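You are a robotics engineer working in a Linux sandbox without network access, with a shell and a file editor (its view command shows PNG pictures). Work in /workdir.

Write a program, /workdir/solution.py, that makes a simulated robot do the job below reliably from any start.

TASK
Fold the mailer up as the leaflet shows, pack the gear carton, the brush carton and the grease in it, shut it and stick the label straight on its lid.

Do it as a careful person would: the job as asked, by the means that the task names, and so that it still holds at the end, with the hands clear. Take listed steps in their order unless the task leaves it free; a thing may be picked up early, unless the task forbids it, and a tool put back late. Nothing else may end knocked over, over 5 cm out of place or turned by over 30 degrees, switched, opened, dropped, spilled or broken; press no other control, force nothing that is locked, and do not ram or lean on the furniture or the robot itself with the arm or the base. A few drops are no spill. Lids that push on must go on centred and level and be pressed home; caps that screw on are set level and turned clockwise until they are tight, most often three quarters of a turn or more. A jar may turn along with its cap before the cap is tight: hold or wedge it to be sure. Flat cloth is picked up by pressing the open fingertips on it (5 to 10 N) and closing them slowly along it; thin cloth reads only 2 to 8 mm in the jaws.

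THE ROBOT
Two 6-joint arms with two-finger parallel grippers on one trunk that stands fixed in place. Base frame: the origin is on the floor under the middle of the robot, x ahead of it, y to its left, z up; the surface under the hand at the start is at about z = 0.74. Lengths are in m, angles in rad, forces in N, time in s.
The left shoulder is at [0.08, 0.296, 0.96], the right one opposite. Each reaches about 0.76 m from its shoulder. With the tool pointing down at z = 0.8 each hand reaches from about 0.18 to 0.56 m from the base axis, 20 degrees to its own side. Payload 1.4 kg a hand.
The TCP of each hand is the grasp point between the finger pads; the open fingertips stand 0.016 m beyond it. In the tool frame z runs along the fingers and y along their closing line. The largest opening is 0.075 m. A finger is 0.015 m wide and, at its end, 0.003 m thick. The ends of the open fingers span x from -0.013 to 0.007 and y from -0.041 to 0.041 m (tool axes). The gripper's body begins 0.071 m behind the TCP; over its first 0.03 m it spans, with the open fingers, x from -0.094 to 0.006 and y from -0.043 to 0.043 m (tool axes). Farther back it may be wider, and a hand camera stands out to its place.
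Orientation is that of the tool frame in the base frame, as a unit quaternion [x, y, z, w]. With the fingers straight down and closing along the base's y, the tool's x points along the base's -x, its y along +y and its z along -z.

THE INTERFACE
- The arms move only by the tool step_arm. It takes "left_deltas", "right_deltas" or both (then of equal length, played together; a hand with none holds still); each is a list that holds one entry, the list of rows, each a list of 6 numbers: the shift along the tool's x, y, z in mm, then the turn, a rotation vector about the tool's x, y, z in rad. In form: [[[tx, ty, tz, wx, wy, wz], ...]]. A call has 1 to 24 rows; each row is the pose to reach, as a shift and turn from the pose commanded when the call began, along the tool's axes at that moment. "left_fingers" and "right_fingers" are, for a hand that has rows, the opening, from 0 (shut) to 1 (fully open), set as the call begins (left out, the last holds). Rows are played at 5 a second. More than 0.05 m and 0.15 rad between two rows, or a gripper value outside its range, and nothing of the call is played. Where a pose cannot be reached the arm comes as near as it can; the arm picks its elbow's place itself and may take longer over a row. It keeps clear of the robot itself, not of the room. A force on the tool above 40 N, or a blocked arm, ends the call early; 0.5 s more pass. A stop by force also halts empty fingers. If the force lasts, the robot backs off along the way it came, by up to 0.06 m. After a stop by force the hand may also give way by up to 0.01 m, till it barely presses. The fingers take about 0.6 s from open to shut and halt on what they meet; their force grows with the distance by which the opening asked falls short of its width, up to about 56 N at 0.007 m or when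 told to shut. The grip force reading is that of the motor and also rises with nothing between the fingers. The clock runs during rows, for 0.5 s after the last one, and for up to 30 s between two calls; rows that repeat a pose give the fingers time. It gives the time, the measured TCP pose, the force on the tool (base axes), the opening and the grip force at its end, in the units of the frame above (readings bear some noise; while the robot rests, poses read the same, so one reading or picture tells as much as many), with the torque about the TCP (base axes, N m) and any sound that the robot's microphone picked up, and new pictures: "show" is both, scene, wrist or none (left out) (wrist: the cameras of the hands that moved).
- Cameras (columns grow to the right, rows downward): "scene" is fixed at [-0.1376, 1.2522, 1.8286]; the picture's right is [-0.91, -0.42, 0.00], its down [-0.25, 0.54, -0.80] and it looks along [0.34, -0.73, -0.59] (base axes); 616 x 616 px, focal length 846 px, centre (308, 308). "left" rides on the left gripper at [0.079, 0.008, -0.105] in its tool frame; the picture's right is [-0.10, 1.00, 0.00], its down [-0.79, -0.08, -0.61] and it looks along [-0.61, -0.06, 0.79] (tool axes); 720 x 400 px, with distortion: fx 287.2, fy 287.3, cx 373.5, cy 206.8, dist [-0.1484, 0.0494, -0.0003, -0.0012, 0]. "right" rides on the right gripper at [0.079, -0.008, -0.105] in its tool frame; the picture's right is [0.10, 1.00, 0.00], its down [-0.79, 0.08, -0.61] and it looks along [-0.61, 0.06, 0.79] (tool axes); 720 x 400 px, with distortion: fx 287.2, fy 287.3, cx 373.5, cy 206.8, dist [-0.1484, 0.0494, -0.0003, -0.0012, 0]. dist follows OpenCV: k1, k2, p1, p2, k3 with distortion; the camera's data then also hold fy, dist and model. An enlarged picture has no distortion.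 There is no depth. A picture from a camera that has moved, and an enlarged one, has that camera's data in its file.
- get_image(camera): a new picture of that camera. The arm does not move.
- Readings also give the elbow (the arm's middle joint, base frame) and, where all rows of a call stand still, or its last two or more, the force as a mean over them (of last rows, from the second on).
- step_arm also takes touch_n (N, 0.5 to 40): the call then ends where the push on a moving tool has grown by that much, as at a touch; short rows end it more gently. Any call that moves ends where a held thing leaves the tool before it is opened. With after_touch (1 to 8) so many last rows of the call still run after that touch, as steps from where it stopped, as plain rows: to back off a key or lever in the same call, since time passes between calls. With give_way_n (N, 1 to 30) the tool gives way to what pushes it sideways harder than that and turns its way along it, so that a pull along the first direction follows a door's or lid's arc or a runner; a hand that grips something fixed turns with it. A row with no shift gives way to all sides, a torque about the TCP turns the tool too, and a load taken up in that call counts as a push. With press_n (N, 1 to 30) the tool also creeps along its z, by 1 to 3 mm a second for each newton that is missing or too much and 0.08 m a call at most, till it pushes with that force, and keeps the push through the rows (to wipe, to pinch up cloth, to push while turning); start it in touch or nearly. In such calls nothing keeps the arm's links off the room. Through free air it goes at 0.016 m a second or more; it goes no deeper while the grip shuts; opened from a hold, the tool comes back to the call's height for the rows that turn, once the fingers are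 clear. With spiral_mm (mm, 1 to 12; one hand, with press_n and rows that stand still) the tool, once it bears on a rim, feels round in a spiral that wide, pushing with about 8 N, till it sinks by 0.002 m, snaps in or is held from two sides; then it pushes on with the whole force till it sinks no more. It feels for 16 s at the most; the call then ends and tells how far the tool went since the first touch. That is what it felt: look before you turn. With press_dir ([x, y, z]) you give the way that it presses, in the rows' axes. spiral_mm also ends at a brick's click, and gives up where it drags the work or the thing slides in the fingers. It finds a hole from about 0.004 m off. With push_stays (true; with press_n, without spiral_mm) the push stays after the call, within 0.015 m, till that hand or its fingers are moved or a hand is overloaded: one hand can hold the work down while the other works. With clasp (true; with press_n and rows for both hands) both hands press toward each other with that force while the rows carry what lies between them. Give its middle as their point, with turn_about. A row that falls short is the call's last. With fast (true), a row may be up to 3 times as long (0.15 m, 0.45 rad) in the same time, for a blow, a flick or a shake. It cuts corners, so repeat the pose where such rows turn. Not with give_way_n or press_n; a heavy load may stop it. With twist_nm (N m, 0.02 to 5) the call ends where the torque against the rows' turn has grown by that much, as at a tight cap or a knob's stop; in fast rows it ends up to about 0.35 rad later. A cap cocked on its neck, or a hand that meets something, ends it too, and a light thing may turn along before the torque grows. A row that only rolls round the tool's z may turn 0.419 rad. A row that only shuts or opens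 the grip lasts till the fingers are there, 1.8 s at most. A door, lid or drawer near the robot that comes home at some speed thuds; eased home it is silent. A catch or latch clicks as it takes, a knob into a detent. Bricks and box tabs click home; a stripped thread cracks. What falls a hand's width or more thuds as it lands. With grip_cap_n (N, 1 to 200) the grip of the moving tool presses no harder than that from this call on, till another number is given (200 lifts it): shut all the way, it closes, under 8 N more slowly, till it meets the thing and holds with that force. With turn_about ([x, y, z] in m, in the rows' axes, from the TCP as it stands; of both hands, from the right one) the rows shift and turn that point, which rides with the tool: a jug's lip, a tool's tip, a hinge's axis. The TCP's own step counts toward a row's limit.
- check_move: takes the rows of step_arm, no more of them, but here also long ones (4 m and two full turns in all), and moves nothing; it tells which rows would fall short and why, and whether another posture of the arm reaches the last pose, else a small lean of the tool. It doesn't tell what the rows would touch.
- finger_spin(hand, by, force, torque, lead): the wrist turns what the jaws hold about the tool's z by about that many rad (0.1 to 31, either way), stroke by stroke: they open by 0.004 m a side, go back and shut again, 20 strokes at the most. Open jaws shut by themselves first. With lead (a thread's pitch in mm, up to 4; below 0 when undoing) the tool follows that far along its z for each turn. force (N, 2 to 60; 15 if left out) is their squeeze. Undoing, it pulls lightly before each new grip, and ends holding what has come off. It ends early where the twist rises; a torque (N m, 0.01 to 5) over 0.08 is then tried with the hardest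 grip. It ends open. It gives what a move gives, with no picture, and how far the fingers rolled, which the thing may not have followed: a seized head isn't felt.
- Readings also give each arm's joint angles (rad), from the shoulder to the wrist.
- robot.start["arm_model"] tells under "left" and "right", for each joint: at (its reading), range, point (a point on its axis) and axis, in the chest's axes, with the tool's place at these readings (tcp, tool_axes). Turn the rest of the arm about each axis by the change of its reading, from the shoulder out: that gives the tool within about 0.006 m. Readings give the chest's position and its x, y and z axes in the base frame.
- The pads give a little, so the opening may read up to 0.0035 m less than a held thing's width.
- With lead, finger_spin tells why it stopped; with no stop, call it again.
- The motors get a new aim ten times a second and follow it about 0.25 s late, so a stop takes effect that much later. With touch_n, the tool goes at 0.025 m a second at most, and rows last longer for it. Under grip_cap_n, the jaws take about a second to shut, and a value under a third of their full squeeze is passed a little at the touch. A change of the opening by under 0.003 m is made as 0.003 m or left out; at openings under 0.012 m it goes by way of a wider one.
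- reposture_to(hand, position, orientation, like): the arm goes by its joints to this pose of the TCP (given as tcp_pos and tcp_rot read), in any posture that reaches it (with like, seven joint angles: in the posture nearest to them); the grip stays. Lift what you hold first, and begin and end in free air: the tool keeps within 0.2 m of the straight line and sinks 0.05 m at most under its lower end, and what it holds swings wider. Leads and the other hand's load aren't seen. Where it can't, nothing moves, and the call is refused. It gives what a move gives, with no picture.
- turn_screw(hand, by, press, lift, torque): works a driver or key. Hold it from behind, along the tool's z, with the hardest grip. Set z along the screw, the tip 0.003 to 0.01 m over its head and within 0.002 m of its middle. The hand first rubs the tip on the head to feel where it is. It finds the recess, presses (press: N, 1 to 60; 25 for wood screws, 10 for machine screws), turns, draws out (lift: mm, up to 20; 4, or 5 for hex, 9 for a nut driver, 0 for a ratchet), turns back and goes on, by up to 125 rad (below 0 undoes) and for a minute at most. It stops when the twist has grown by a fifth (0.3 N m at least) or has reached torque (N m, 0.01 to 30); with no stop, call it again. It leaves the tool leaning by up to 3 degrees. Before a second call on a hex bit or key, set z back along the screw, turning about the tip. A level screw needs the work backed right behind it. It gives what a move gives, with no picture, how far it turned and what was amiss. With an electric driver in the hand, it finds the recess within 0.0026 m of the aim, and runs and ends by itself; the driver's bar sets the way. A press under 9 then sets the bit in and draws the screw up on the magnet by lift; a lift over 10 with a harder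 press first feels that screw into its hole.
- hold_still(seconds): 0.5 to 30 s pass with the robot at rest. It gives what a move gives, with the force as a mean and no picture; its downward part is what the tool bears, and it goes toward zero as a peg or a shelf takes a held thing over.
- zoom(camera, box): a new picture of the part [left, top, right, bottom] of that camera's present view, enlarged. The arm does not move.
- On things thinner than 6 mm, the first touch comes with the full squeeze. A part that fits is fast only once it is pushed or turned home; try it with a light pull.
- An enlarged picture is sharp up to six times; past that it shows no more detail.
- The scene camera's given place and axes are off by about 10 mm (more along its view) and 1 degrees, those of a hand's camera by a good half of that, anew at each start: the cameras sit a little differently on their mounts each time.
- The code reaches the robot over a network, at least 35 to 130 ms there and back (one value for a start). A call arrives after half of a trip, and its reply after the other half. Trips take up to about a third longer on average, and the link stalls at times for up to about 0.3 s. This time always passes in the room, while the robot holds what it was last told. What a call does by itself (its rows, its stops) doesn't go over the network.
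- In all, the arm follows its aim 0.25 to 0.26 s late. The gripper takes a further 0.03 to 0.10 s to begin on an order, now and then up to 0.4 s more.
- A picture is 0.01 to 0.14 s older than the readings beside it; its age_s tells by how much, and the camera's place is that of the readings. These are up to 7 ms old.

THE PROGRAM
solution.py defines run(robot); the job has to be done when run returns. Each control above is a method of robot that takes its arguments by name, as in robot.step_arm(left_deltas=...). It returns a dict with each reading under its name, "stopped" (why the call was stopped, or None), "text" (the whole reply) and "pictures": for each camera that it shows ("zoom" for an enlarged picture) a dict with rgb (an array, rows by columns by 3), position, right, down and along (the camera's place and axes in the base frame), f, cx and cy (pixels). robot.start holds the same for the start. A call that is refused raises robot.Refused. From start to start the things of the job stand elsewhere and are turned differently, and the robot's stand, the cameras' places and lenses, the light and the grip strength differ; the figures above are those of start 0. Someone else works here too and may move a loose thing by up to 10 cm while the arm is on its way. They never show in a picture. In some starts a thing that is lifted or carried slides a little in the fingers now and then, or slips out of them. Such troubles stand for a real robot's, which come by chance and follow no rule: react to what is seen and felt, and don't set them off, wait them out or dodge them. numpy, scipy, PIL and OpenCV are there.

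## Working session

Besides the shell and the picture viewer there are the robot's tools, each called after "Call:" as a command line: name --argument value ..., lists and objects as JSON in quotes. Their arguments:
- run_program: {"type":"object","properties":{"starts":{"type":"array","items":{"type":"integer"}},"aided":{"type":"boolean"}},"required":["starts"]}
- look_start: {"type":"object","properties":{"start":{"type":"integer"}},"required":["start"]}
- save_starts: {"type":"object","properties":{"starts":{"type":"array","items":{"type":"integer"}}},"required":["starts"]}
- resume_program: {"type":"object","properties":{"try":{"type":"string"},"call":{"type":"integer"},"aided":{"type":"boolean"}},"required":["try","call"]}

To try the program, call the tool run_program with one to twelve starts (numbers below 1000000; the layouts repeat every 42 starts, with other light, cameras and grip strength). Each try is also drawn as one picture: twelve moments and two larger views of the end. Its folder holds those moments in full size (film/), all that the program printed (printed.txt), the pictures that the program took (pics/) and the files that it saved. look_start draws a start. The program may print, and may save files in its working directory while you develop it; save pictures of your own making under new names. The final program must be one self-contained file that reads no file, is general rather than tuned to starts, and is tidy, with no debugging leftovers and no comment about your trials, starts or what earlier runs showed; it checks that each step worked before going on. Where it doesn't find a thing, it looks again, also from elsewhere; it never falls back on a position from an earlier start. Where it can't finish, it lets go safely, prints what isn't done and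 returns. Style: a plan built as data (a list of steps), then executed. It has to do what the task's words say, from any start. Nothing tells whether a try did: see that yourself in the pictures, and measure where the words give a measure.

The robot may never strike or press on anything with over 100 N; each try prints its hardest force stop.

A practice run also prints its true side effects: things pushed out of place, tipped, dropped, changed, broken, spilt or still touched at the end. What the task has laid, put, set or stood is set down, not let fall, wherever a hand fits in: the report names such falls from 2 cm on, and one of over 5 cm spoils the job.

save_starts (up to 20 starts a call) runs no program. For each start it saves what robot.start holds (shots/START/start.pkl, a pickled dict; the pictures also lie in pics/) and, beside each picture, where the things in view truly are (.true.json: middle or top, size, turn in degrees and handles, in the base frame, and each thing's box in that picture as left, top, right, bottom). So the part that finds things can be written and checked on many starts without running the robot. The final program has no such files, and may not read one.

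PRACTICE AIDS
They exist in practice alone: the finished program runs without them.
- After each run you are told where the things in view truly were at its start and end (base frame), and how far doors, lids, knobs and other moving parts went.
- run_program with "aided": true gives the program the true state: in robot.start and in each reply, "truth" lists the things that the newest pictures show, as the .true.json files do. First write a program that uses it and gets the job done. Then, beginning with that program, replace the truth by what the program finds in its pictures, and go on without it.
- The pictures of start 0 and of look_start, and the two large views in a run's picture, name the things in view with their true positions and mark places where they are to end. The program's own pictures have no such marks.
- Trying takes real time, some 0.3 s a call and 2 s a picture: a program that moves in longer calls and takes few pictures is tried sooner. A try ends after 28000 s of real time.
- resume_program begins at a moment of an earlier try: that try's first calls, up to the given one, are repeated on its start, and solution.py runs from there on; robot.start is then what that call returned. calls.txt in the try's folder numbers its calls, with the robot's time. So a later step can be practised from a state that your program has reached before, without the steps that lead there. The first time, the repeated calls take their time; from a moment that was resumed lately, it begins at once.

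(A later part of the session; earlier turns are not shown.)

```bash
cd /workdir; cat src/j_pilot.py src/m_job.py
```

```text
# ---------------------------------------------------------------- through free air

ROOMY = 0.035
JOINT_WEIGHTS = np.array([1.0, 1.0, 0.8, 0.6, 0.6, 0.5])
NO_LOAD = np.zeros((0, 4))
ITEM_LOAD = np.array([(x, y, -5, 14) for x in (-12, 12) for y in (-16, 16)]) * MM
LABEL_LOAD = np.array([(x, 0, z, 14) for x in (-16, 16) for z in (10, 35, 58)]) * MM


def in_wrist_view(cameras, points):
    """For each pose of a hand's camera, which points it sees past its own fingers."""
    local = (points - cameras[:, None, :3, 3]) @ cameras[:, :3, :3]
    x, y = np.moveaxis(local[..., :2] / np.maximum(local[..., 2:], 1e-3), -1, 0)
    return (np.abs(x) < 1.25) & (y > -0.68) & (y < 0.55) & (np.abs(x) > 0.6 * y + 0.03)


class Pilot:
    """Takes the hands from place to place, clear of the room and of each other."""

    def __init__(self, rig, room, scene_eye):
        self.rig, self.room, self.scene_eye = rig, room, scene_eye
        self.loads, self.ceiling = {name: NO_LOAD for name in HANDS}, BENCH
        self.random = np.random.default_rng(0)

    def bulk(self, name, q=None, width=0.0):
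        arm = self.rig.arms[name]
        q, width = (arm.posture[None], arm.width) if q is None else (q, width)
        return arm.linkage.balls(q, np.vstack([hand_balls(width), self.loads[name]]), whole=True)

    def gaps(self, name, q, width=0.0):
        """The least gap to anything in each of these postures."""
        balls = self.bulk(name, q, width)
        lower, upper = balls[:, :-len(UPPER_ARM)], balls[:, -len(UPPER_ARM):]
        over_shoulder = np.linalg.norm(lower[:, ARM_BALLS - 1, :2] - self.rig.arms[name].linkage.foot, axis=1) - 0.08
        return np.min([least_gaps(self.room.blocks + self.room.loose_blocks, lower[:, 2:]),
                       (lower[..., 2] - lower[..., 3]).min(1) - self.ceiling, over_shoulder,
                       ball_gaps(lower[:, 3:], self.bulk(other_hand(name))) - 0.012, ball_gaps(lower[:, ARM_BALLS:], upper)], 0)

    @staticmethod
    def along(corners, count):
        """Postures at even steps along each of these broken lines."""
        shares = np.linspace(0, corners.shape[1] - 1, count)
        k = np.minimum(shares.astype(int), corners.shape[1] - 2)
        return corners[:, k] + (shares - k)[:, None] * (corners[:, k + 1] - corners[:, k])

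    def way(self, name, first, last, width):
        """Corners of a clear and short way between two postures."""
        arm = self.rig.arms[name]
        ends = self.gaps(name, np.array([first, last]), width)
        low = np.min([arm.linkage.low + arm.errors[:6] + [0.15, 0.15, 0.15, 0.15, 0.35, 0.15], first, last], 0)
        high = np.max([arm.linkage.high + arm.errors[:6] - [0.15, 0.15, 0.15, 0.15, 0.35, 0.15], first, last], 0)

        def rate(ways):
            q = self.along(ways, 37)
            gaps = self.gaps(name, q.reshape(-1, 6), width).reshape(len(ways), -1)
            steps = np.linalg.norm(np.diff(q, axis=1) * JOINT_WEIGHTS, axis=2)
            gone = np.c_[np.zeros(len(ways)), steps.cumsum(1)]
            wanted = np.minimum(ROOMY, np.minimum(ends[0] + 0.12 * gone, ends[1] + 0.12 * (gone[:, -1:] - gone)))
            short = np.maximum(wanted - gaps, 0)[:, 1:] / 0.008
            safe = (gaps > np.minimum(0.003, ends.min() - 0.003)).all(1)
            return gone[:, -1] + (short ** 2 * steps).sum(1) + 5 * ~safe, short.max(1), safe

        ways = np.linspace(first, last, 4)[None]
        for attempt in range(16):
            costs, short, safe = rate(ways)
            k = costs.argmin()
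            if safe[k] and (short[k] < (0.6 if attempt < 2 else 1.2) or attempt > 4):
                return ways[k]
            ways = np.repeat(ways[k][None], 48, 0)
            spread = self.random.choice([0.05, 0.12, 0.25, 0.5], (47, 1, 1)) / JOINT_WEIGHTS
            ways[1:, 1:3] += spread * (self.random.normal(size=(47, 1, 6)) + self.random.normal(size=(47, 2, 6))) / 2
            if attempt == 0:
                for row, rise in enumerate((40, 80, 130, 180), 1):
                    ways[row, 1:3] = arm.linkage.joints(raised(arm.linkage.tips(np.array([first, last])), rise))
            ways = np.where(np.isnan(ways), ways[0], ways).clip(low, high)
        raise Failed(f"the {name} hand finds no free way")

    def path(self, name, goal, width):
        """Fingertip poses, a row apart, that lead to the goal."""
        arm = self.rig.arms[name]
        last = arm.linkage.joints(goal[None])[0]
        if not np.isfinite(last).all():
            raise Failed(f"the {name} hand can't reach {np.round(goal[:3, 3], 3)}")
        first = arm.linkage.joints(arm.aim[None])[0]
        first = first if np.abs(first - arm.posture).max() < 0.3 else arm.posture
        if np.abs(last - first).max() < 0.12:
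            return [goal]
        q = self.along(self.way(name, first, last, width)[None], 151)[0]
        tips = arm.linkage.tips(q)
        steps = np.array([twist(inverse(a) @ b) for a, b in zip(tips, tips[1:])])
        rows = np.max([np.linalg.norm(steps[:, :3], axis=1) / 0.034, np.linalg.norm(steps[:, 3:], axis=1) / 0.098,
                       np.abs(np.diff(q, axis=0)).max(1) / 0.14], 0).cumsum()
        marks = np.linspace(0, rows[-1], int(np.ceil(rows[-1])) + 1)[1:-1]
        return [tips[k] for k in np.searchsorted(rows, marks) + 1] + [goal]

    def fly(self, name, goal, width=None, rest=1):
        arm = self.rig.arms[name]
        carrying = len(self.loads[name]) > 0
        fingers = {} if carrying or width is None else {name: width}
        self.rig.move({name: self.path(name, goal, max(arm.width, width or 0.0))}, 0.04, fingers, rest, carrying)

    def hiding(self, name, q, points):
        """The share of these points that the arm hides from the scene camera in each posture."""
        return balls_hide(self.bulk(name, q), np.tile(self.scene_eye, (len(q), 1)), points).mean(1)

    def effort(self, name, q):
        return np.linalg.norm((q - self.rig.arms[name].posture) * JOINT_WEIGHTS, axis=1)

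    def distance_to_box(self, name):
        return np.linalg.norm((self.rig.arms[name].tip - self.room.box)[:3, 3])

    def usable(self, name, tips, gap, most):
        """Some of these poses that the hand can take with this gap to everything, and their postures."""
        q, margin = self.room.postures(name, tips)
        keep = np.flatnonzero(margin > 0.012)[:4 * most]
        keep = keep[self.gaps(name, q[keep]) > gap][:most] if len(keep) else keep
        return tips[keep], q[keep]

    def outlooks(self, name, target, nearest, farthest, most=150):
        """Poses from which the hand's camera looks at a place from all round."""
        count = 3000
        azimuth, roll = self.random.uniform(-np.pi, np.pi, (2, count))
        slant = np.arccos(self.random.uniform(0.55, 1, count))
        axes = turns(2, azimuth) @ turns(1, np.pi - slant) @ turns(2, roll)
        cameras = np.tile(np.eye(4), (count, 1, 1))
        cameras[:, :3, 3] = target - axes[:, :, 2] * self.random.uniform(nearest, farthest, (count, 1))
        cameras[:, :3, :3] = axes @ turns(0, -self.random.uniform(0.2, 0.4, count))
        arm = self.rig.arms[name]
        return self.usable(name, np.concatenate([arm.aim[None], cameras @ inverse(arm.camera)]), 0.028, most)

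    def vantage(self, name, points, nearest, farthest, tried=()):
        """The pose from which the hand's camera sees these points best, while the scene camera sees them too.
        It keeps away from the places that the camera has tried."""
        tips, q = self.outlooks(name, points.mean(0), nearest, farthest)
        if not len(tips):
            raise Failed(f"the {name} hand finds no place to look from")
        cameras = tips @ self.rig.arms[name].camera
        eyes = cameras[:, :3, 3]
        seen = in_wrist_view(cameras, points) & ~balls_hide(self.bulk(other_hand(name)), eyes, points)
        if self.room.box is not None:
            stack = self.room.box @ panel_stack(self.room.angles)
            seen &= np.array([card_hits(stack, eye, points)[1] > -3 * MM for eye in eyes])
        worth = seen.mean(1) - 0.35 * self.hiding(name, q, points) - 0.07 * self.effort(name, q) \
            - 0.6 * np.linalg.norm(eyes - points.mean(0), axis=1) \
            - sum(5 * (0.14 - np.linalg.norm(eyes - eye, axis=1)).clip(0) for eye in tried)
        best = np.argsort(-worth)[:16]
        direct = self.along(np.stack([np.tile(self.rig.arms[name].posture, (len(best), 1)), q[best]], 1), 10)
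        gaps = self.gaps(name, direct.reshape(-1, 6)).reshape(len(best), -1)
        return tips[best[(worth[best] - 8 * (np.minimum(gaps[:, 0], 0.02) - gaps.min(1)).clip(0, 0.04)).argmax()]]

    def berth(self, name):
        """A pose out at the arm's own side that leaves the scene camera its view of the bench."""
        side = self.rig.arms[name].side
        tips = np.array([pose([0.06 + reach * np.cos(swing * DEG), side * (0.3 + reach * np.sin(swing * DEG)), height],
                              tool_axes(side * swing, lean, side * swing))
                         for swing in (55, 70, 85) for reach in (0.22, 0.3, 0.38) for height in (0.9, 0.96) for lean in (0, 25)])
        tips, q = self.usable(name, tips, 0.03, len(tips))
        bench = np.array([(x, y, BENCH + 0.04) for x in np.linspace(0.26, 0.6, 8) for y in np.linspace(-0.35, 0.4, 16)])
        return tips[(self.hiding(name, q, bench) + 0.02 * np.abs(q[:, 0] - LEVEL[0])).argmin()]


# ---------------------------------------------------------------- the robot at work

def apart(a, b):
    """How far two poses on the bench differ, a turn counting as its sweep at 0.15 m."""
    return max(np.linalg.norm((a - b)[:2, 3]), 0.15 * abs(wrap(heading(a) - heading(b))))


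Cargo = namedtuple("Cargo", "name grasp origin")
BOX_INSIDE = np.mgrid[-80:81:4, -48:49:4, 16:17].reshape(3, -1).T * MM


class Job:
    """What the robot knows of the bench, and its means to look and to act."""

    def __init__(self, robot):
        self.rig = Rig(robot)
        self.scene_view = View(robot.start["pictures"]["scene"])
        self.survey = Survey(self.rig.arms, self.scene_view.frame)
        self.room = Room(self.rig.arms)
        self.pilot = Pilot(self.rig, self.room, self.scene_view.frame[:3, 3])
        self.berths, self.grip, self.anchor, self.cargo, self.packed, self.locked = {}, None, None, None, set(), set()

    # ---- looking

    def camera_pose(self, camera):
        return self.survey.scene if camera == "scene" else self.rig.arms[camera].tip @ self.rig.arms[camera].camera

    def look(self, camera):
        view = self.rig.look(camera)
        view.frame, view.camera = self.camera_pose(camera), camera
        return view

    def zoom(self, points):
        """An enlarged scene picture of these points."""
        side = self.scene_view.rgb.shape[0]
        pixels = np.nan_to_num(self.scene_view.project(points, self.survey.scene))
        half = np.clip(np.ptp(pixels, axis=0).max() / 2 + 12, side / 10, side / 2 - 1)
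        middle = np.clip((pixels.min(0) + pixels.max(0)) / 2, half, side - half)
        view = self.rig.zoom("scene", np.r_[middle - half, middle + half])
        view.frame, view.camera = self.survey.scene @ inverse(self.survey.given) @ view.frame, "scene"
        return view

    def look_at(self, name, points, nearest=0.22, farthest=0.36, tried=()):
        self.fly(name, self.pilot.vantage(name, points, nearest, farthest, tried), 0.0, rest=2)
        return self.look(name)

    def card_points(self, creases=()):
        """Points on the mailer, more of them on what these creases swing."""
        frames = panel_frames(self.room.angles)
        return np.vstack([apply(self.room.box @ frames[name], CARD_POINTS[name][::24 if name in creases else 90])
                          for name in PANELS])

    def sightings(self, *views):
        balls = np.vstack([self.pilot.bulk(name)[0] for name in HANDS]).astype(float)
        return [Sighting(view, balls, 2.5 if view.camera in self.holders else 1.0) for view in views]

    def measure(self, sightings, creases=()):
        """Fit the mailer to some pictures, searching all round if it has been moved; returns the fit if it is sound."""
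        room = self.room
        fit = MailerFit(sightings, room.box, room.angles, creases, self.locked)
        if not fit.sound:
            sightings = sightings + self.sightings(self.look("scene"))
            fit = max([fit] + [MailerFit(sightings, box, room.angles, creases, self.locked)
                               for box in likely_places(sightings, room.box, room.angles)], key=lambda fit: fit.score)
        if fit.sound:
            room.box, room.angles = fit.flat, fit.angles
            return fit

    def inspect(self, name, creases=()):
        """Measure the mailer, and above all these creases, with a free hand's camera and the others.
        What doesn't show well is looked at again from elsewhere."""
        sightings, eyes, unseen, fit = [], [], creases, None
        for _ in range(3):
            points = self.card_points(unseen)
            view = self.look_at(name, points, tried=eyes)
            eyes.append(view.frame[:3, 3])
            sightings = sightings[:1] * bool(fit) + self.sightings(view, self.zoom(points), *map(self.look, self.holders))
            fit = self.measure(sightings, creases)
            unseen = fit.unseen(creases) if fit else creases
            if fit and (not unseen or len(eyes) > 1):
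                break
        if not fit:
            raise Failed("the mailer can't be made out")

    def notice(self, name, view):
        """Look for an item or the label in a picture, near its last place first."""
        kind, room = KINDS[name], self.room
        last = room.items[name].frame if name in room.items else room.label if name == "label" else None
        place = None if last is None else spot(view, kind, last[:2, 3] - 0.06, last[:2, 3] + 0.06)
        if place is None:
            place = spot(view, kind, (0.18, -0.6), (0.78, 0.6))
        if place is None:
            return False
        if name == "label":
            place = place @ flat_pose(0, 0, np.pi * (place[0, 1] < 0))
            room.label = place @ pose([0, -LABEL_LENGTH / 2, kind.size[2]])
            room.feeder = Thing(place @ pose([0, 0.0425, 0]), (0.12, 0.118, 0.075))
        else:
            turned = 0.0 if last is None else heading(last) - heading(place)
            turned = turned if kind.ring is not None else np.pi * round(turned / np.pi)
            room.items[name] = Thing(place @ flat_pose(0, 0, turned), kind.size)
        return True

    def find(self, name):
        """Search for an item or the label with a hand's camera, all over the bench if need be."""
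        hand = LABELLER if name == "label" else PACKER
        side = self.rig.arms[hand].side
        known = self.room.label if name == "label" else self.room.items[name].frame if name in self.room.items else None
        places = [(x, y * side, BENCH + 0.03) for y in (0.4, 0.15, -0.1) for x in (0.32, 0.56)]
        for place in ([] if known is None else [known[:3, 3]] * 2) + places:
            with suppress(Failed):
                if self.notice(name, self.look_at(hand, place + _disc(140, 0)[::2], 0.25, 0.42)):
                    return
        raise Failed(f"the {name} is nowhere to be seen")

    # ---- moving

    @property
    def holders(self):
        return [self.grip.cast.hand(role) for role in self.grip.hold.roles] if self.grip else []

    def park(self, name):
        if name not in self.berths:
            self.berths[name] = self.pilot.berth(name)
        if np.abs(self.rig.arms[name].aim - self.berths[name]).max() > 0.05:
            self.pilot.fly(name, self.berths[name], 0.0, rest=0)

    def make_way(self, name, tips):
        """Park the other hand if it is idle and in the way of these poses."""
        other = other_hand(name)
        q = self.rig.arms[name].linkage.joints(np.array(tips))
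        if other not in self.holders and (ball_gaps(self.pilot.bulk(name, q, 0.04), self.pilot.bulk(other)) < 0.03).any():
            self.park(other)

    def fly(self, name, goal, width=None, rest=0):
        self.make_way(name, [blend(self.rig.arms[name].aim, goal, 0.5), goal])
        self.pilot.fly(name, goal, width, rest)

    def play(self, moves, frame=None):
        """Play moves given in a frame: the box's unless told otherwise, and for a hand that holds, its anchor."""
        frame, clicks = self.room.box if frame is None else frame, self.rig.clicks
        frames = {name: self.anchor if name in self.holders else frame for name in HANDS}
        movers = [name for name in HANDS if any(name in move.paths for move in moves)]
        if len(movers) == 1:
            self.make_way(movers[0], [frames[movers[0]] @ tip for move in moves for tip, _ in move.paths[movers[0]]])
        arrived = set(self.holders)
        for move in moves:
            if move.clicks and self.rig.clicks >= clicks + move.clicks:
                continue
            paths = {name: [(frames[name] @ tip, frames[name][:3, :3] @ push) for tip, push in path]
                     for name, path in move.paths.items()}
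            for name in [name for name in paths if name not in arrived]:
                arrived.add(name)
                if np.abs(self.rig.arms[name].aim - paths[name][0][0]).max() > 0.05:
                    self.pilot.fly(name, paths[name][0][0], move.fingers.get(name))
            self.rig.move(paths, move.pace, move.fingers, **move.options)
            self.room.angles = {**self.room.angles, **move.card}
            for name, path in paths.items():
                self.verify(name, move, *path[-1])
                if move.taps:
                    frames[name] = self.room.box = self.feel(name, path[-1][0], move.taps) @ frames[name]
            if move.dwell:
                self.rig.wait(move.dwell)

    def verify(self, name, move, tip, push):
        arm = self.rig.arms[name]
        if move.exact:
            self.rig.settle(name, tip, push)
        if move.firm and np.linalg.norm((arm.aim - arm.tip)[:3, 3]) > 0.012:
            raise Failed(f"the {name} hand slid off")
        if move.span and not move.span[0] < arm.width < move.span[1]:
            raise Failed(f"the {name} hand has no proper grip")

    def feel(self, name, over, offsets):
        """Tap the card at these offsets ahead of a pose till the fingertips sink into slots; returns the shift to there."""
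        arm, heights = self.rig.arms[name], []
        for offset in offsets:
            shift = pose(-unit(over[:3, 0] * [1, 1, 0]) * offset * MM)
            down = raised(shift @ over, -3)
            self.rig.move({name: [shift @ over, shift @ over, down, (down, press(4))]}, 0.005, rest=2)
            heights.append(arm.tip[2, 3])
            if heights[-1] < np.median(heights[:-1] or heights) - 1 * MM:
                return shift
            self.rig.move({name: [down, shift @ over]}, 0.005, rest=0)
        raise Failed(f"the {name} hand doesn't find the slots")

    def approach(self, name, moves):
        """Go to where a hand's moves begin and look at the mailer from there, since someone may have moved it."""
        first = next(move for move in moves if name in move.paths)
        for _ in range(3):
            seen = self.room.box
            self.fly(name, seen @ first.paths[name][0][0], 0.0, rest=2)
            if not self.measure(self.sightings(self.look(name), self.zoom(self.card_points()))):
                self.inspect(name)
            if apart(seen, self.room.box) < 0.015:
                break

    def take(self, grip):
        if grip == self.grip:
            return
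        self.leave()
        if grip.hold:
            cast, hold = grip
            self.approach(cast.hand(HOLDER), cast.moves(hold.take(cast.angles(self.room.angles))))
            self.play(cast.moves(hold.take(cast.angles(self.room.angles))))
            self.grip, self.anchor = grip, self.room.box

    def leave(self):
        if self.grip:
            self.play(self.grip.cast.moves(self.grip.hold.leave(self.grip.cast.angles(self.room.angles))))
            self.grip = None

    def carry(self, leg):
        """Take the mailer along a leg of its route, and correct what it then is off by."""
        cast, hold = leg.grip
        self.take(leg.grip)
        if WORKER not in hold.roles:
            self.park(cast.worker)
        for boxes in (leg.boxes[1:], leg.boxes[-1:]):
            mirror = MIRROR if cast.side < 0 else np.eye(4)
            shifts = [inverse(self.anchor) @ box @ inverse(self.room.box) @ self.anchor for box in boxes]
            self.play(cast.moves([hold.carry([mirror @ shift @ mirror for shift in shifts])]))
            self.anchor, self.room.box = self.anchor @ shifts[-1], boxes[-1]
            self.play(cast.moves(hold.take(self.room.angles)[-1:]))
            if WORKER in hold.roles:
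                self.leave()
            self.inspect(cast.worker)
            if self.grip is None or apart(self.room.box, boxes[-1]) < 0.006:
                break

    def pick_up(self, name, choose):
        """Hover over an item till it is seen to lie still, then lift it. Choose gives a grasp and what goes with it."""
        for _ in range(4):
            planned, (grasp, *rest) = self.room.items[name].frame, choose()
            self.play(Cast(PACKER, 1).moves([hover_move(*grasp)]), planned)
            if not self.notice(name, self.look(PACKER)):
                self.find(name)
            elif apart(planned, self.room.items[name].frame) < 0.02:
                place = self.room.items[name].frame
                self.play(Cast(PACKER, 1).moves(pick_moves(*grasp)), place)
                self.pilot.loads[PACKER], self.cargo = ITEM_LOAD, Cargo(name, grasp, place)
                del self.room.items[name]
                return rest
        raise Failed(f"the {name} doesn't lie where it was seen")

    def put_down(self, moves, frame=None):
        self.play(moves, frame)
        self.pilot.loads[PACKER], self.cargo = NO_LOAD, None

    def put_on_bench(self, place):
        name, grasp, _ = self.cargo
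        self.put_down(Cast(PACKER, 1).moves(put_moves(*grasp, 35)), place)
        self.room.items[name] = Thing(place, KINDS[name].size)

    def set_aside(self, name, box, angles, sweeps):
        self.leave()
        self.put_on_bench(*self.pick_up(name, partial(side_place, self.room, name, box, angles, sweeps)))

    def locate(self, name):
        """Find out where an item that has left the hand has got to: into the box, or else onto the bench."""
        inside, eyes = apply(self.room.box, BOX_INSIDE), []
        for _ in range(2 if len(self.locked) == 6 else 0):
            view = self.look_at(PACKER, inside[::23], 0.2, 0.3, eyes)
            eyes.append(view.frame[:3, 3])
            if KINDS[name].shows(view.colours(view.project(inside)[None])).sum() > 18:
                self.packed.add(name)
                return
        self.find(name)
        if (np.abs(apply(inverse(self.room.box), self.room.items[name].frame[:3, 3])) < BOX_INSIDE.max(0))[:2].all() and eyes:
            self.packed.add(name)
            del self.room.items[name]

    # ---- after a setback

    def lift_clear(self, name):
        """Take the load off a hand that is near something, open it unless it carries, and lift it."""
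        arm = self.rig.arms[name]
        if self.pilot.gaps(name, arm.posture[None], arm.width)[0] < 0.02:
            width = min(arm.width + 0.018, 0.075) if arm.width > 0.0005 else 0.0
            with suppress(Failed):
                self.rig.move({name: arm.tip}, fingers={} if len(self.pilot.loads[name]) else {name: width}, grip_cap_n=200, rest=2)
            way = UP if len(self.pilot.loads[name]) else unit(UP - arm.aim[:3, 2])
            for _ in range(3):
                with suppress(Failed):
                    self.rig.move({name: pose(0.025 * way) @ arm.aim}, 0.013, rest=0)

    def let_go(self):
        """Free both hands: the mailer is set down, and an item that is still in the fingers goes back to its place."""
        if self.cargo and not 0.012 < self.rig.arms[PACKER].width < self.cargo.grasp.width + 0.004:
            self.pilot.loads[PACKER], self.cargo = NO_LOAD, None
        holder = self.grip.cast.hand(HOLDER) if self.grip and WORKER not in self.grip.hold.roles else None
        for name in HANDS:
            if name != holder:
                self.lift_clear(name)
        if holder:
            held = self.rig.arms[holder].aim @ inverse(self.grip.cast.tip(self.grip.hold.tip))
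            if held[2, 2] > 0.98 and apart(held, self.anchor) > 0.02:
                self.anchor = self.room.box = flat_pose(*held[:2, 3], heading(held), self.anchor[2, 3])
            try:
                self.leave()
            except Failed:
                self.lift_clear(holder)
        self.grip = None
        if self.cargo:
            self.put_on_bench(self.cargo.origin)

    def take_stock(self, creases):
        """Look the mailer over, and find any item that has gone astray."""
        self.inspect(min((name for name in HANDS if not len(self.pilot.loads[name])), key=self.pilot.distance_to_box), creases)
        for name in ITEMS:
            if name not in self.room.items and name not in self.packed:
                self.locate(name)
```

```bash
cd /workdir; cat src/n_survey.py src/o_plan.py
```

```text
# ---------------------------------------------------------------- getting to know the bench and the arms

def sight_blank(job, view, camera):
    """If a picture shows the flat blank, add it to the survey; returns how far from its known place it seemed."""
    survey = job.survey
    found = lock_on_blank(view, view.frame, survey.blank() if survey.places else None)
    if not found:
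        return None
    seen = view.frame @ inverse(found[0])
    if not survey.places:
        survey.new_place(seen)
    off = apart(seen, survey.blank())
    if camera == "scene" and off > 0.005 and any(sighting[0] == "scene" for sighting in survey.sightings):
        survey.new_place(seen)
    elif camera != "scene" and off > 0.02 and len(survey.sightings) > 3:
        sight_blank(job, job.look("scene"), "scene")
    survey.add(camera, *found)
    survey.solve()
    job.room.box = survey.blank()
    return off


def find_blank(job):
    """Find the flat blank in the first pictures, park the hands and look again."""
    views = {camera: View(picture) for camera, picture in job.rig.robot.start["pictures"].items()}
    for camera in ("scene",) + HANDS:
        sight_blank(job, views[camera], camera)
    job.pilot.ceiling = BENCH + 0.06
    for name in HANDS:
        job.park(name)
    job.rig.wait(0.5)
    sight_blank(job, job.look("scene"), "scene")
    for name in HANDS * 2:
        if job.room.box is None:
            sight_blank(job, job.look_at(name, [0.4, 0, BENCH] + _disc(400, 0), 0.3, 0.42), name)
    if job.room.box is None:
        raise Failed("the mailer is nowhere to be seen")
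    sight_blank(job, job.zoom(job.card_points()), "scene")


def note_limits(job, views):
    edge, leaflet = bench_limits(views)
    job.room.edge = edge or TRUNK[0].frame[0, 3] + TRUNK[0].half[0] + 0.02
    job.room.leaflet = leaflet or Thing(job.room.box @ flat_pose(0, 0, -heading(job.room.box)) @ pose([0.38, 0, 0]), (0.15, 0.7, 0.3))


def calibrate(job, name, pictures=12):
    """Look at the blank from the postures that tell most about an arm's errors; returns the pictures."""
    arm, random, count = job.rig.arms[name], job.pilot.random, 2500
    places = random.uniform([0.24, -0.08, 0.83], [0.52, 0.26, 0.90], (count, 3)) * [1, arm.side, 1]
    radials = np.degrees(np.arctan2(*(places[:, :2] - arm.linkage.foot).T[::-1]))
    stances = random.uniform([-100, 0, -140], [100, 50, 140], (count, 3)) + radials[:, None] * [1, 0, 1]
    tips = np.array([pose(place, tool_axes(*stance)) for place, stance in zip(places, stances)])
    tips = tips[in_wrist_view(tips @ arm.camera, apply(job.room.box, RIM_POINTS[::4])).mean(1) > 0.5]
    tips, postures = job.pilot.usable(name, tips, 0.025, 120)
    slopes = [arm.camera_model(q)[1] / np.array([6e-4] * 3 + [1.5e-3] * 3)[:, None] for q in postures]
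    first, views, used = HANDS.index(name) * len(ERROR_MEAN), [], np.zeros(len(tips), bool)
    while len(views) < pictures and used.sum() < min(len(tips), 2 * pictures):
        covariance = job.survey.covariance[first:, first:][:len(ERROR_MEAN), :len(ERROR_MEAN)]
        gains = np.array([np.linalg.slogdet(np.eye(6) + slope @ covariance @ slope.T)[1] for slope in slopes])
        k = (gains - 0.3 * job.pilot.effort(name, postures) - 99 * used).argmax()
        used[k] = True
        with suppress(Failed):
            job.fly(name, tips[k], 0.0, rest=2)
            view = job.look(name)
            if sight_blank(job, view, name) is not None:
                view.frame = job.camera_pose(name)
                views.append(view)
    job.park(name)
    return views


def get_ready(job):
    """Measure the bench, the arms' errors and the places of all things."""
    find_blank(job)
    note_limits(job, [job.look("scene")])
    views = [view for name in HANDS for view in calibrate(job, name)[-5:]]
    job.rig.wait(0.5)
    views.append(job.look("scene"))
    sight_blank(job, views[-1], "scene")
    note_limits(job, views)
    missing = [name for name in KINDS if not job.notice(name, views[-1])]
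    for name in sorted(missing, key=lambda name: name != "label"):
        job.find(name)
    job.pilot.ceiling = BENCH


# ---------------------------------------------------------------- steps
# A step's moves serve the router's rehearsal too. After each try of a step, the pictures tell whether it is done.

class Fold:
    """Moves that leave some creases at least at the given angles. A fold with a peak goes farther at each new try."""

    def __init__(self, script, goal, peak=None, **fixed):
        self.script, self.goal, self.peak, self.fixed = script, goal, peak, fixed

    def moves(self, angles, hold, attempt=0):
        return self.script(angles, **self.fixed, **({"peak": self.peak + 5 * attempt} if self.peak else {}))

    def reached(self, angles):
        return all(angles[crease] >= least for crease, least in self.goal.items())

    def done(self, job, grip):
        return self.reached(grip.cast.angles(job.room.angles))

    def perform(self, job, grip, attempt):
        moves = grip.cast.moves(self.moves(grip.cast.angles(job.room.angles), grip.hold, attempt))
        if not any(grip.cast.worker in move.paths for move in moves):
            job.park(grip.cast.worker)
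        if not grip.hold:
            job.approach(grip.cast.worker, moves)
        job.play(moves)
        job.inspect(grip.cast.worker, list(after({}, moves)))


class Lock(Fold):
    """A side wall is rolled over. It is locked once both its tabs have clicked, or else if it stays up try after try."""

    def __init__(self):
        super().__init__(lock_side_moves, {"right outer": 80, "right top": 60, "right inner": 80})
        self.tries = 0

    def done(self, job, grip):
        return set(grip.cast.angles(LOCKED)) <= job.locked

    def perform(self, job, grip, attempt):
        clicks = job.rig.clicks
        super().perform(job, grip, attempt)
        self.tries = self.tries + 1 if super().done(job, grip) else 0
        if self.tries > 2 or job.rig.clicks >= clicks + 2 and grip.cast.angles(job.room.angles)["right outer"] > 80:
            job.locked |= set(grip.cast.angles(LOCKED))
            job.room.angles = {**job.room.angles, **grip.cast.angles(LOCKED)}


class Pack:
    """An item goes to its slot in the box."""

    def __init__(self, item, x):
        self.item, self.slot = item, hand_at(x, -4, 9, (90, PACK_PITCH, 0))

    def moves(self, angles, hold):
        return put_moves(self.slot, KINDS[self.item].size[0], 72)

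    def reached(self, angles):
        return False

    def done(self, job, grip):
        return self.item in job.packed

    def perform(self, job, grip, attempt):
        room = job.room

        def choose():
            if not packing_grasp(room, self.item):
                job.set_aside(self.item, room.box, room.angles, [(rehearse(grip, [self], room.angles), room.box[None])])
            grasp = packing_grasp(room, self.item)
            if not grasp:
                raise Failed(f"the {self.item} can't be gripped where it lies")
            return [grasp]

        job.pick_up(self.item, choose)
        moves = grip.cast.moves(self.moves(room.angles, None))
        job.approach(PACKER, moves)
        job.put_down(moves)
        job.locate(self.item)


class Stick:
    """The label goes from the feeder onto the lid."""

    def __init__(self, pinch):
        self.pinch, self.stuck = pinch, False
        self.place = LID_TOP @ pose([pinch.cast.side * LABEL_MIDDLE * MM, -LABEL_LENGTH / 2, 0])

    def moves(self, angles, hold):
        return lay_label_moves(self.place, self.pinch.skew) + smooth_label_moves(self.place)

    def reached(self, angles):
        return False

    def done(self, job, grip):
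        return self.stuck

    def perform(self, job, grip, attempt):
        cast, slope, skew = self.pinch
        if not len(job.pilot.loads[LABELLER]):
            job.inspect(LABELLER)
            if self.seen_on_lid(job) is None:
                self.fetch(job)
        if len(job.pilot.loads[LABELLER]):
            hover, *lay = cast.moves(lay_label_moves(self.place, skew))
            job.approach(LABELLER, [hover])
            job.play([hover])
            job.pilot.loads[LABELLER] = NO_LOAD
            job.play(lay)
        job.play(cast.moves(smooth_label_moves(self.place)))
        job.inspect(LABELLER, ["lid"])
        label = self.seen_on_lid(job)
        self.stuck = label is not None
        if self.stuck and abs(wrap(heading(label), np.pi)) > 5 * DEG:
            print("The label is on the lid, but not straight.")

    def fetch(self, job):
        cast, slope, skew = self.pinch
        job.park(other_hand(LABELLER))
        job.find("label")
        job.play(cast.moves(take_label_moves(slope, skew)), job.room.label)
        if job.notice("label", job.look(LABELLER)):
            raise Failed("the label is still on the feeder")
        job.pilot.loads[LABELLER] = LABEL_LOAD

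    @staticmethod
    def seen_on_lid(job):
        """The label's pose in the box frame, if it shows on the lid."""
        kind, box = KINDS["label"], job.room.box
        lid = apply(box @ LID_TOP, _cuboid(160, 100, 0))
        for look in (partial(job.zoom, lid), partial(job.look_at, LABELLER, lid + 0.004 * UP)):
            place = spot(look(), kind, box[:2, 3] - 0.05, box[:2, 3] + 0.05, lid[:, 2].mean() - kind.size[2])
            if place is not None and np.linalg.norm((place - box)[:2, 3]) < 0.07:
                return inverse(box) @ place


class Phase:
    """Steps that are done with one grip at one place, and the holds that can carry the mailer there."""

    def __init__(self, title, steps, holds=(None,), sides=(1, -1), workers=HANDS, carriers=(), regrips=1):
        self.title, self.steps, self.regrips = title, steps, regrips
        self.grips = [Grip(Cast(worker, side), hold) for worker in workers for side in sides for hold in holds]
        self.carriers = [Grip(cast, hold) for cast in CASTS for hold in carriers]
        self.packs = [step.item for step in steps if isinstance(step, Pack)]

    def steps_left(self, grip, angles):
        return [step for step in self.steps if not step.reached(grip.cast.angles(angles))] or self.steps[-1:]


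def build_plan(pinch):
    """The leaflet's steps. Moves are written for the right side; side -1 mirrors them."""
    ears = [Fold(ear_moves, {f"right {end} ear": 78}, 161, end=end) for end in ("front", "back")]
    raise_side = Fold(raise_side_moves, {"right outer": 32})
    wing = Fold(wing_moves, {"right wing": 78}, 152)
    wall = [WALL_PINCH]
    return [
        Phase("lift the front wall", [Fold(lift_front_moves, {"front": 26}, 78)], BRIDGES[:1], carriers=BRIDGES, regrips=3),
        Phase("lift the back wall", [Fold(lift_back_moves, {"back": 26}, 65)], BRIDGES[:1], carriers=BRIDGES, regrips=2),
        Phase("raise the front wall", [Fold(front_moves, {"front": 74}, 148)], [FLOOR_PIN], carriers=BRIDGES),
        Phase("raise the back wall", [Fold(back_moves, {"back": 78}, 150)], [FLAP_PIN], carriers=wall),
        Phase("turn in the right ears", ears, wall, [1], carriers=wall),
        Phase("turn in the left ears", ears, wall, [-1], carriers=wall),
        Phase("roll and lock the left wall", [raise_side, Fold(square_back_moves, {"back": 84}, 93), Lock()], wall, [-1], carriers=wall),
        Phase("roll and lock the right wall", [raise_side, Lock()], wall, [1], carriers=wall),
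        Phase("pack the three items", [Pack(item, x) for item, x in zip(ITEMS, (-49, -1, 49))], workers=[PACKER], carriers=wall),
        Phase("turn in the lid's right wing", [wing], [TUCK_PINCH], [1], carriers=wall),
        Phase("turn in the lid's left wing", [wing, Fold(bend_tuck_moves, {"tuck": 25}, 74)], [TUCK_PINCH], [-1]),
        Phase("lower the lid", [Fold(lower_lid_moves, {"lid": 32})]),
        Phase("tuck the flap in", [Fold(curl_tuck_moves, {"tuck": 50}, 114), Fold(tuck_in_moves, {"lid": 60, "tuck": 88}, 116)], [BACKSTOP]),
        Phase("press the lid home", [Fold(press_lid_moves, {"lid": 87})]),
        Phase("stick the label on", [Stick(pinch)], sides=[pinch.cast.side], workers=[LABELLER], carriers=[CLASP]),
    ]


# ---------------------------------------------------------------- carrying the plan out

class Foreman:
    """Takes the job through the plan's phases, and finds a new route whenever the mailer has left the old one."""

    def __init__(self, job, plan):
        self.job, self.plan, self.stops = job, list(plan), []

    def on_route(self):
        room, stop = self.job.room, self.stops[0]
        if stop.legs:
            return apart(room.box, stop.legs[0].boxes[0]) < 0.02
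        return not self.plan[0].carriers or (apart(room.box, stop.box) < 0.025 and self.margin() > 0.002)

    def margin(self):
        """The room for the rest of this phase, with the mailer as it now lies."""
        room, grip = self.job.room, self.stops[0].grip
        rehearsal = rehearse(grip, self.plan[0].steps_left(grip, room.angles), room.angles)
        return min([rehearsal.margins(room, room.box[None])[0]]
                   + [rehearsal.footprint_margins(item, room.box[None])[0] + 0.004 for item in room.items.values()])

    def creases_in_play(self):
        if not self.stops:
            return []
        cast, hold = self.stops[0].grip
        angles = cast.angles(self.job.room.angles)
        return list(cast.angles(after({}, [move for step in self.plan[0].steps for move in step.moves(angles, hold)])))

    def route(self):
        stops, aside = Router(self.job.room, self.plan).best()
        if not stops and not (self.stops and not self.stops[0].legs):
            raise Failed("the hands find no place at which to fold the mailer")
        self.stops = stops or self.stops
        sweeps = [(stop.rehearsal, stop.box[None]) for stop in self.stops]
        sweeps += [(leg.rehearsal, leg.boxes) for stop in self.stops for leg in stop.legs]
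        for name in aside if stops else ():
            packing = next(stop for phase, stop in zip(self.plan, self.stops) if phase.packs)
            self.job.set_aside(name, packing.box, packing.rehearsal.start, sweeps)

    def arrive(self):
        for _ in range(3):
            if not self.stops or not self.on_route():
                self.route()
            while self.stops[0].legs and self.on_route():
                self.job.take(self.stops[0].legs[0].grip)
                if self.on_route():
                    self.job.carry(self.stops[0].legs.pop(0))
            if not self.stops[0].legs and self.on_route():
                return

    def work(self):
        job, grip = self.job, self.stops[0].grip
        for step in self.plan[0].steps:
            for attempt in range(4):
                if step.done(job, grip):
                    break
                if attempt == 3:
                    raise Failed("the card doesn't stay as it should")
                if attempt and self.plan[0].carriers and self.margin() < 0:
                    raise Failed("the hands have no room here")
                if job.grip != grip:
                    job.take(grip)
                    if grip.hold in (WALL_PINCH, TUCK_PINCH):
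                        job.inspect(grip.cast.worker)
                step.perform(job, grip, attempt)

    def carry_out(self):
        setbacks = 0
        while self.plan:
            try:
                if setbacks:
                    self.job.let_go()
                    self.job.take_stock(self.creases_in_play())
                self.arrive()
                self.work()
            except Failed as trouble:
                setbacks += 1
                print(f"Setback at '{self.plan[0].title}': {trouble}")
                if setbacks > 3:
                    raise
            else:
                setbacks = 0
                del self.plan[0], self.stops[0]


def run(robot):
    job, foreman = Job(robot), None
    try:
        get_ready(job)
        foreman = Foreman(job, build_plan(label_pinch_for(job.room)))
        foreman.carry_out()
    except (Failed, robot.Refused) as trouble:
        left = ", ".join(phase.title for phase in foreman.plan) if foreman else "the whole job"
        print(f"Stopped because {trouble}. Not done: {left}.")
    with suppress(Failed, robot.Refused):
        job.let_go()
        for name in HANDS:
            job.park(name)
```

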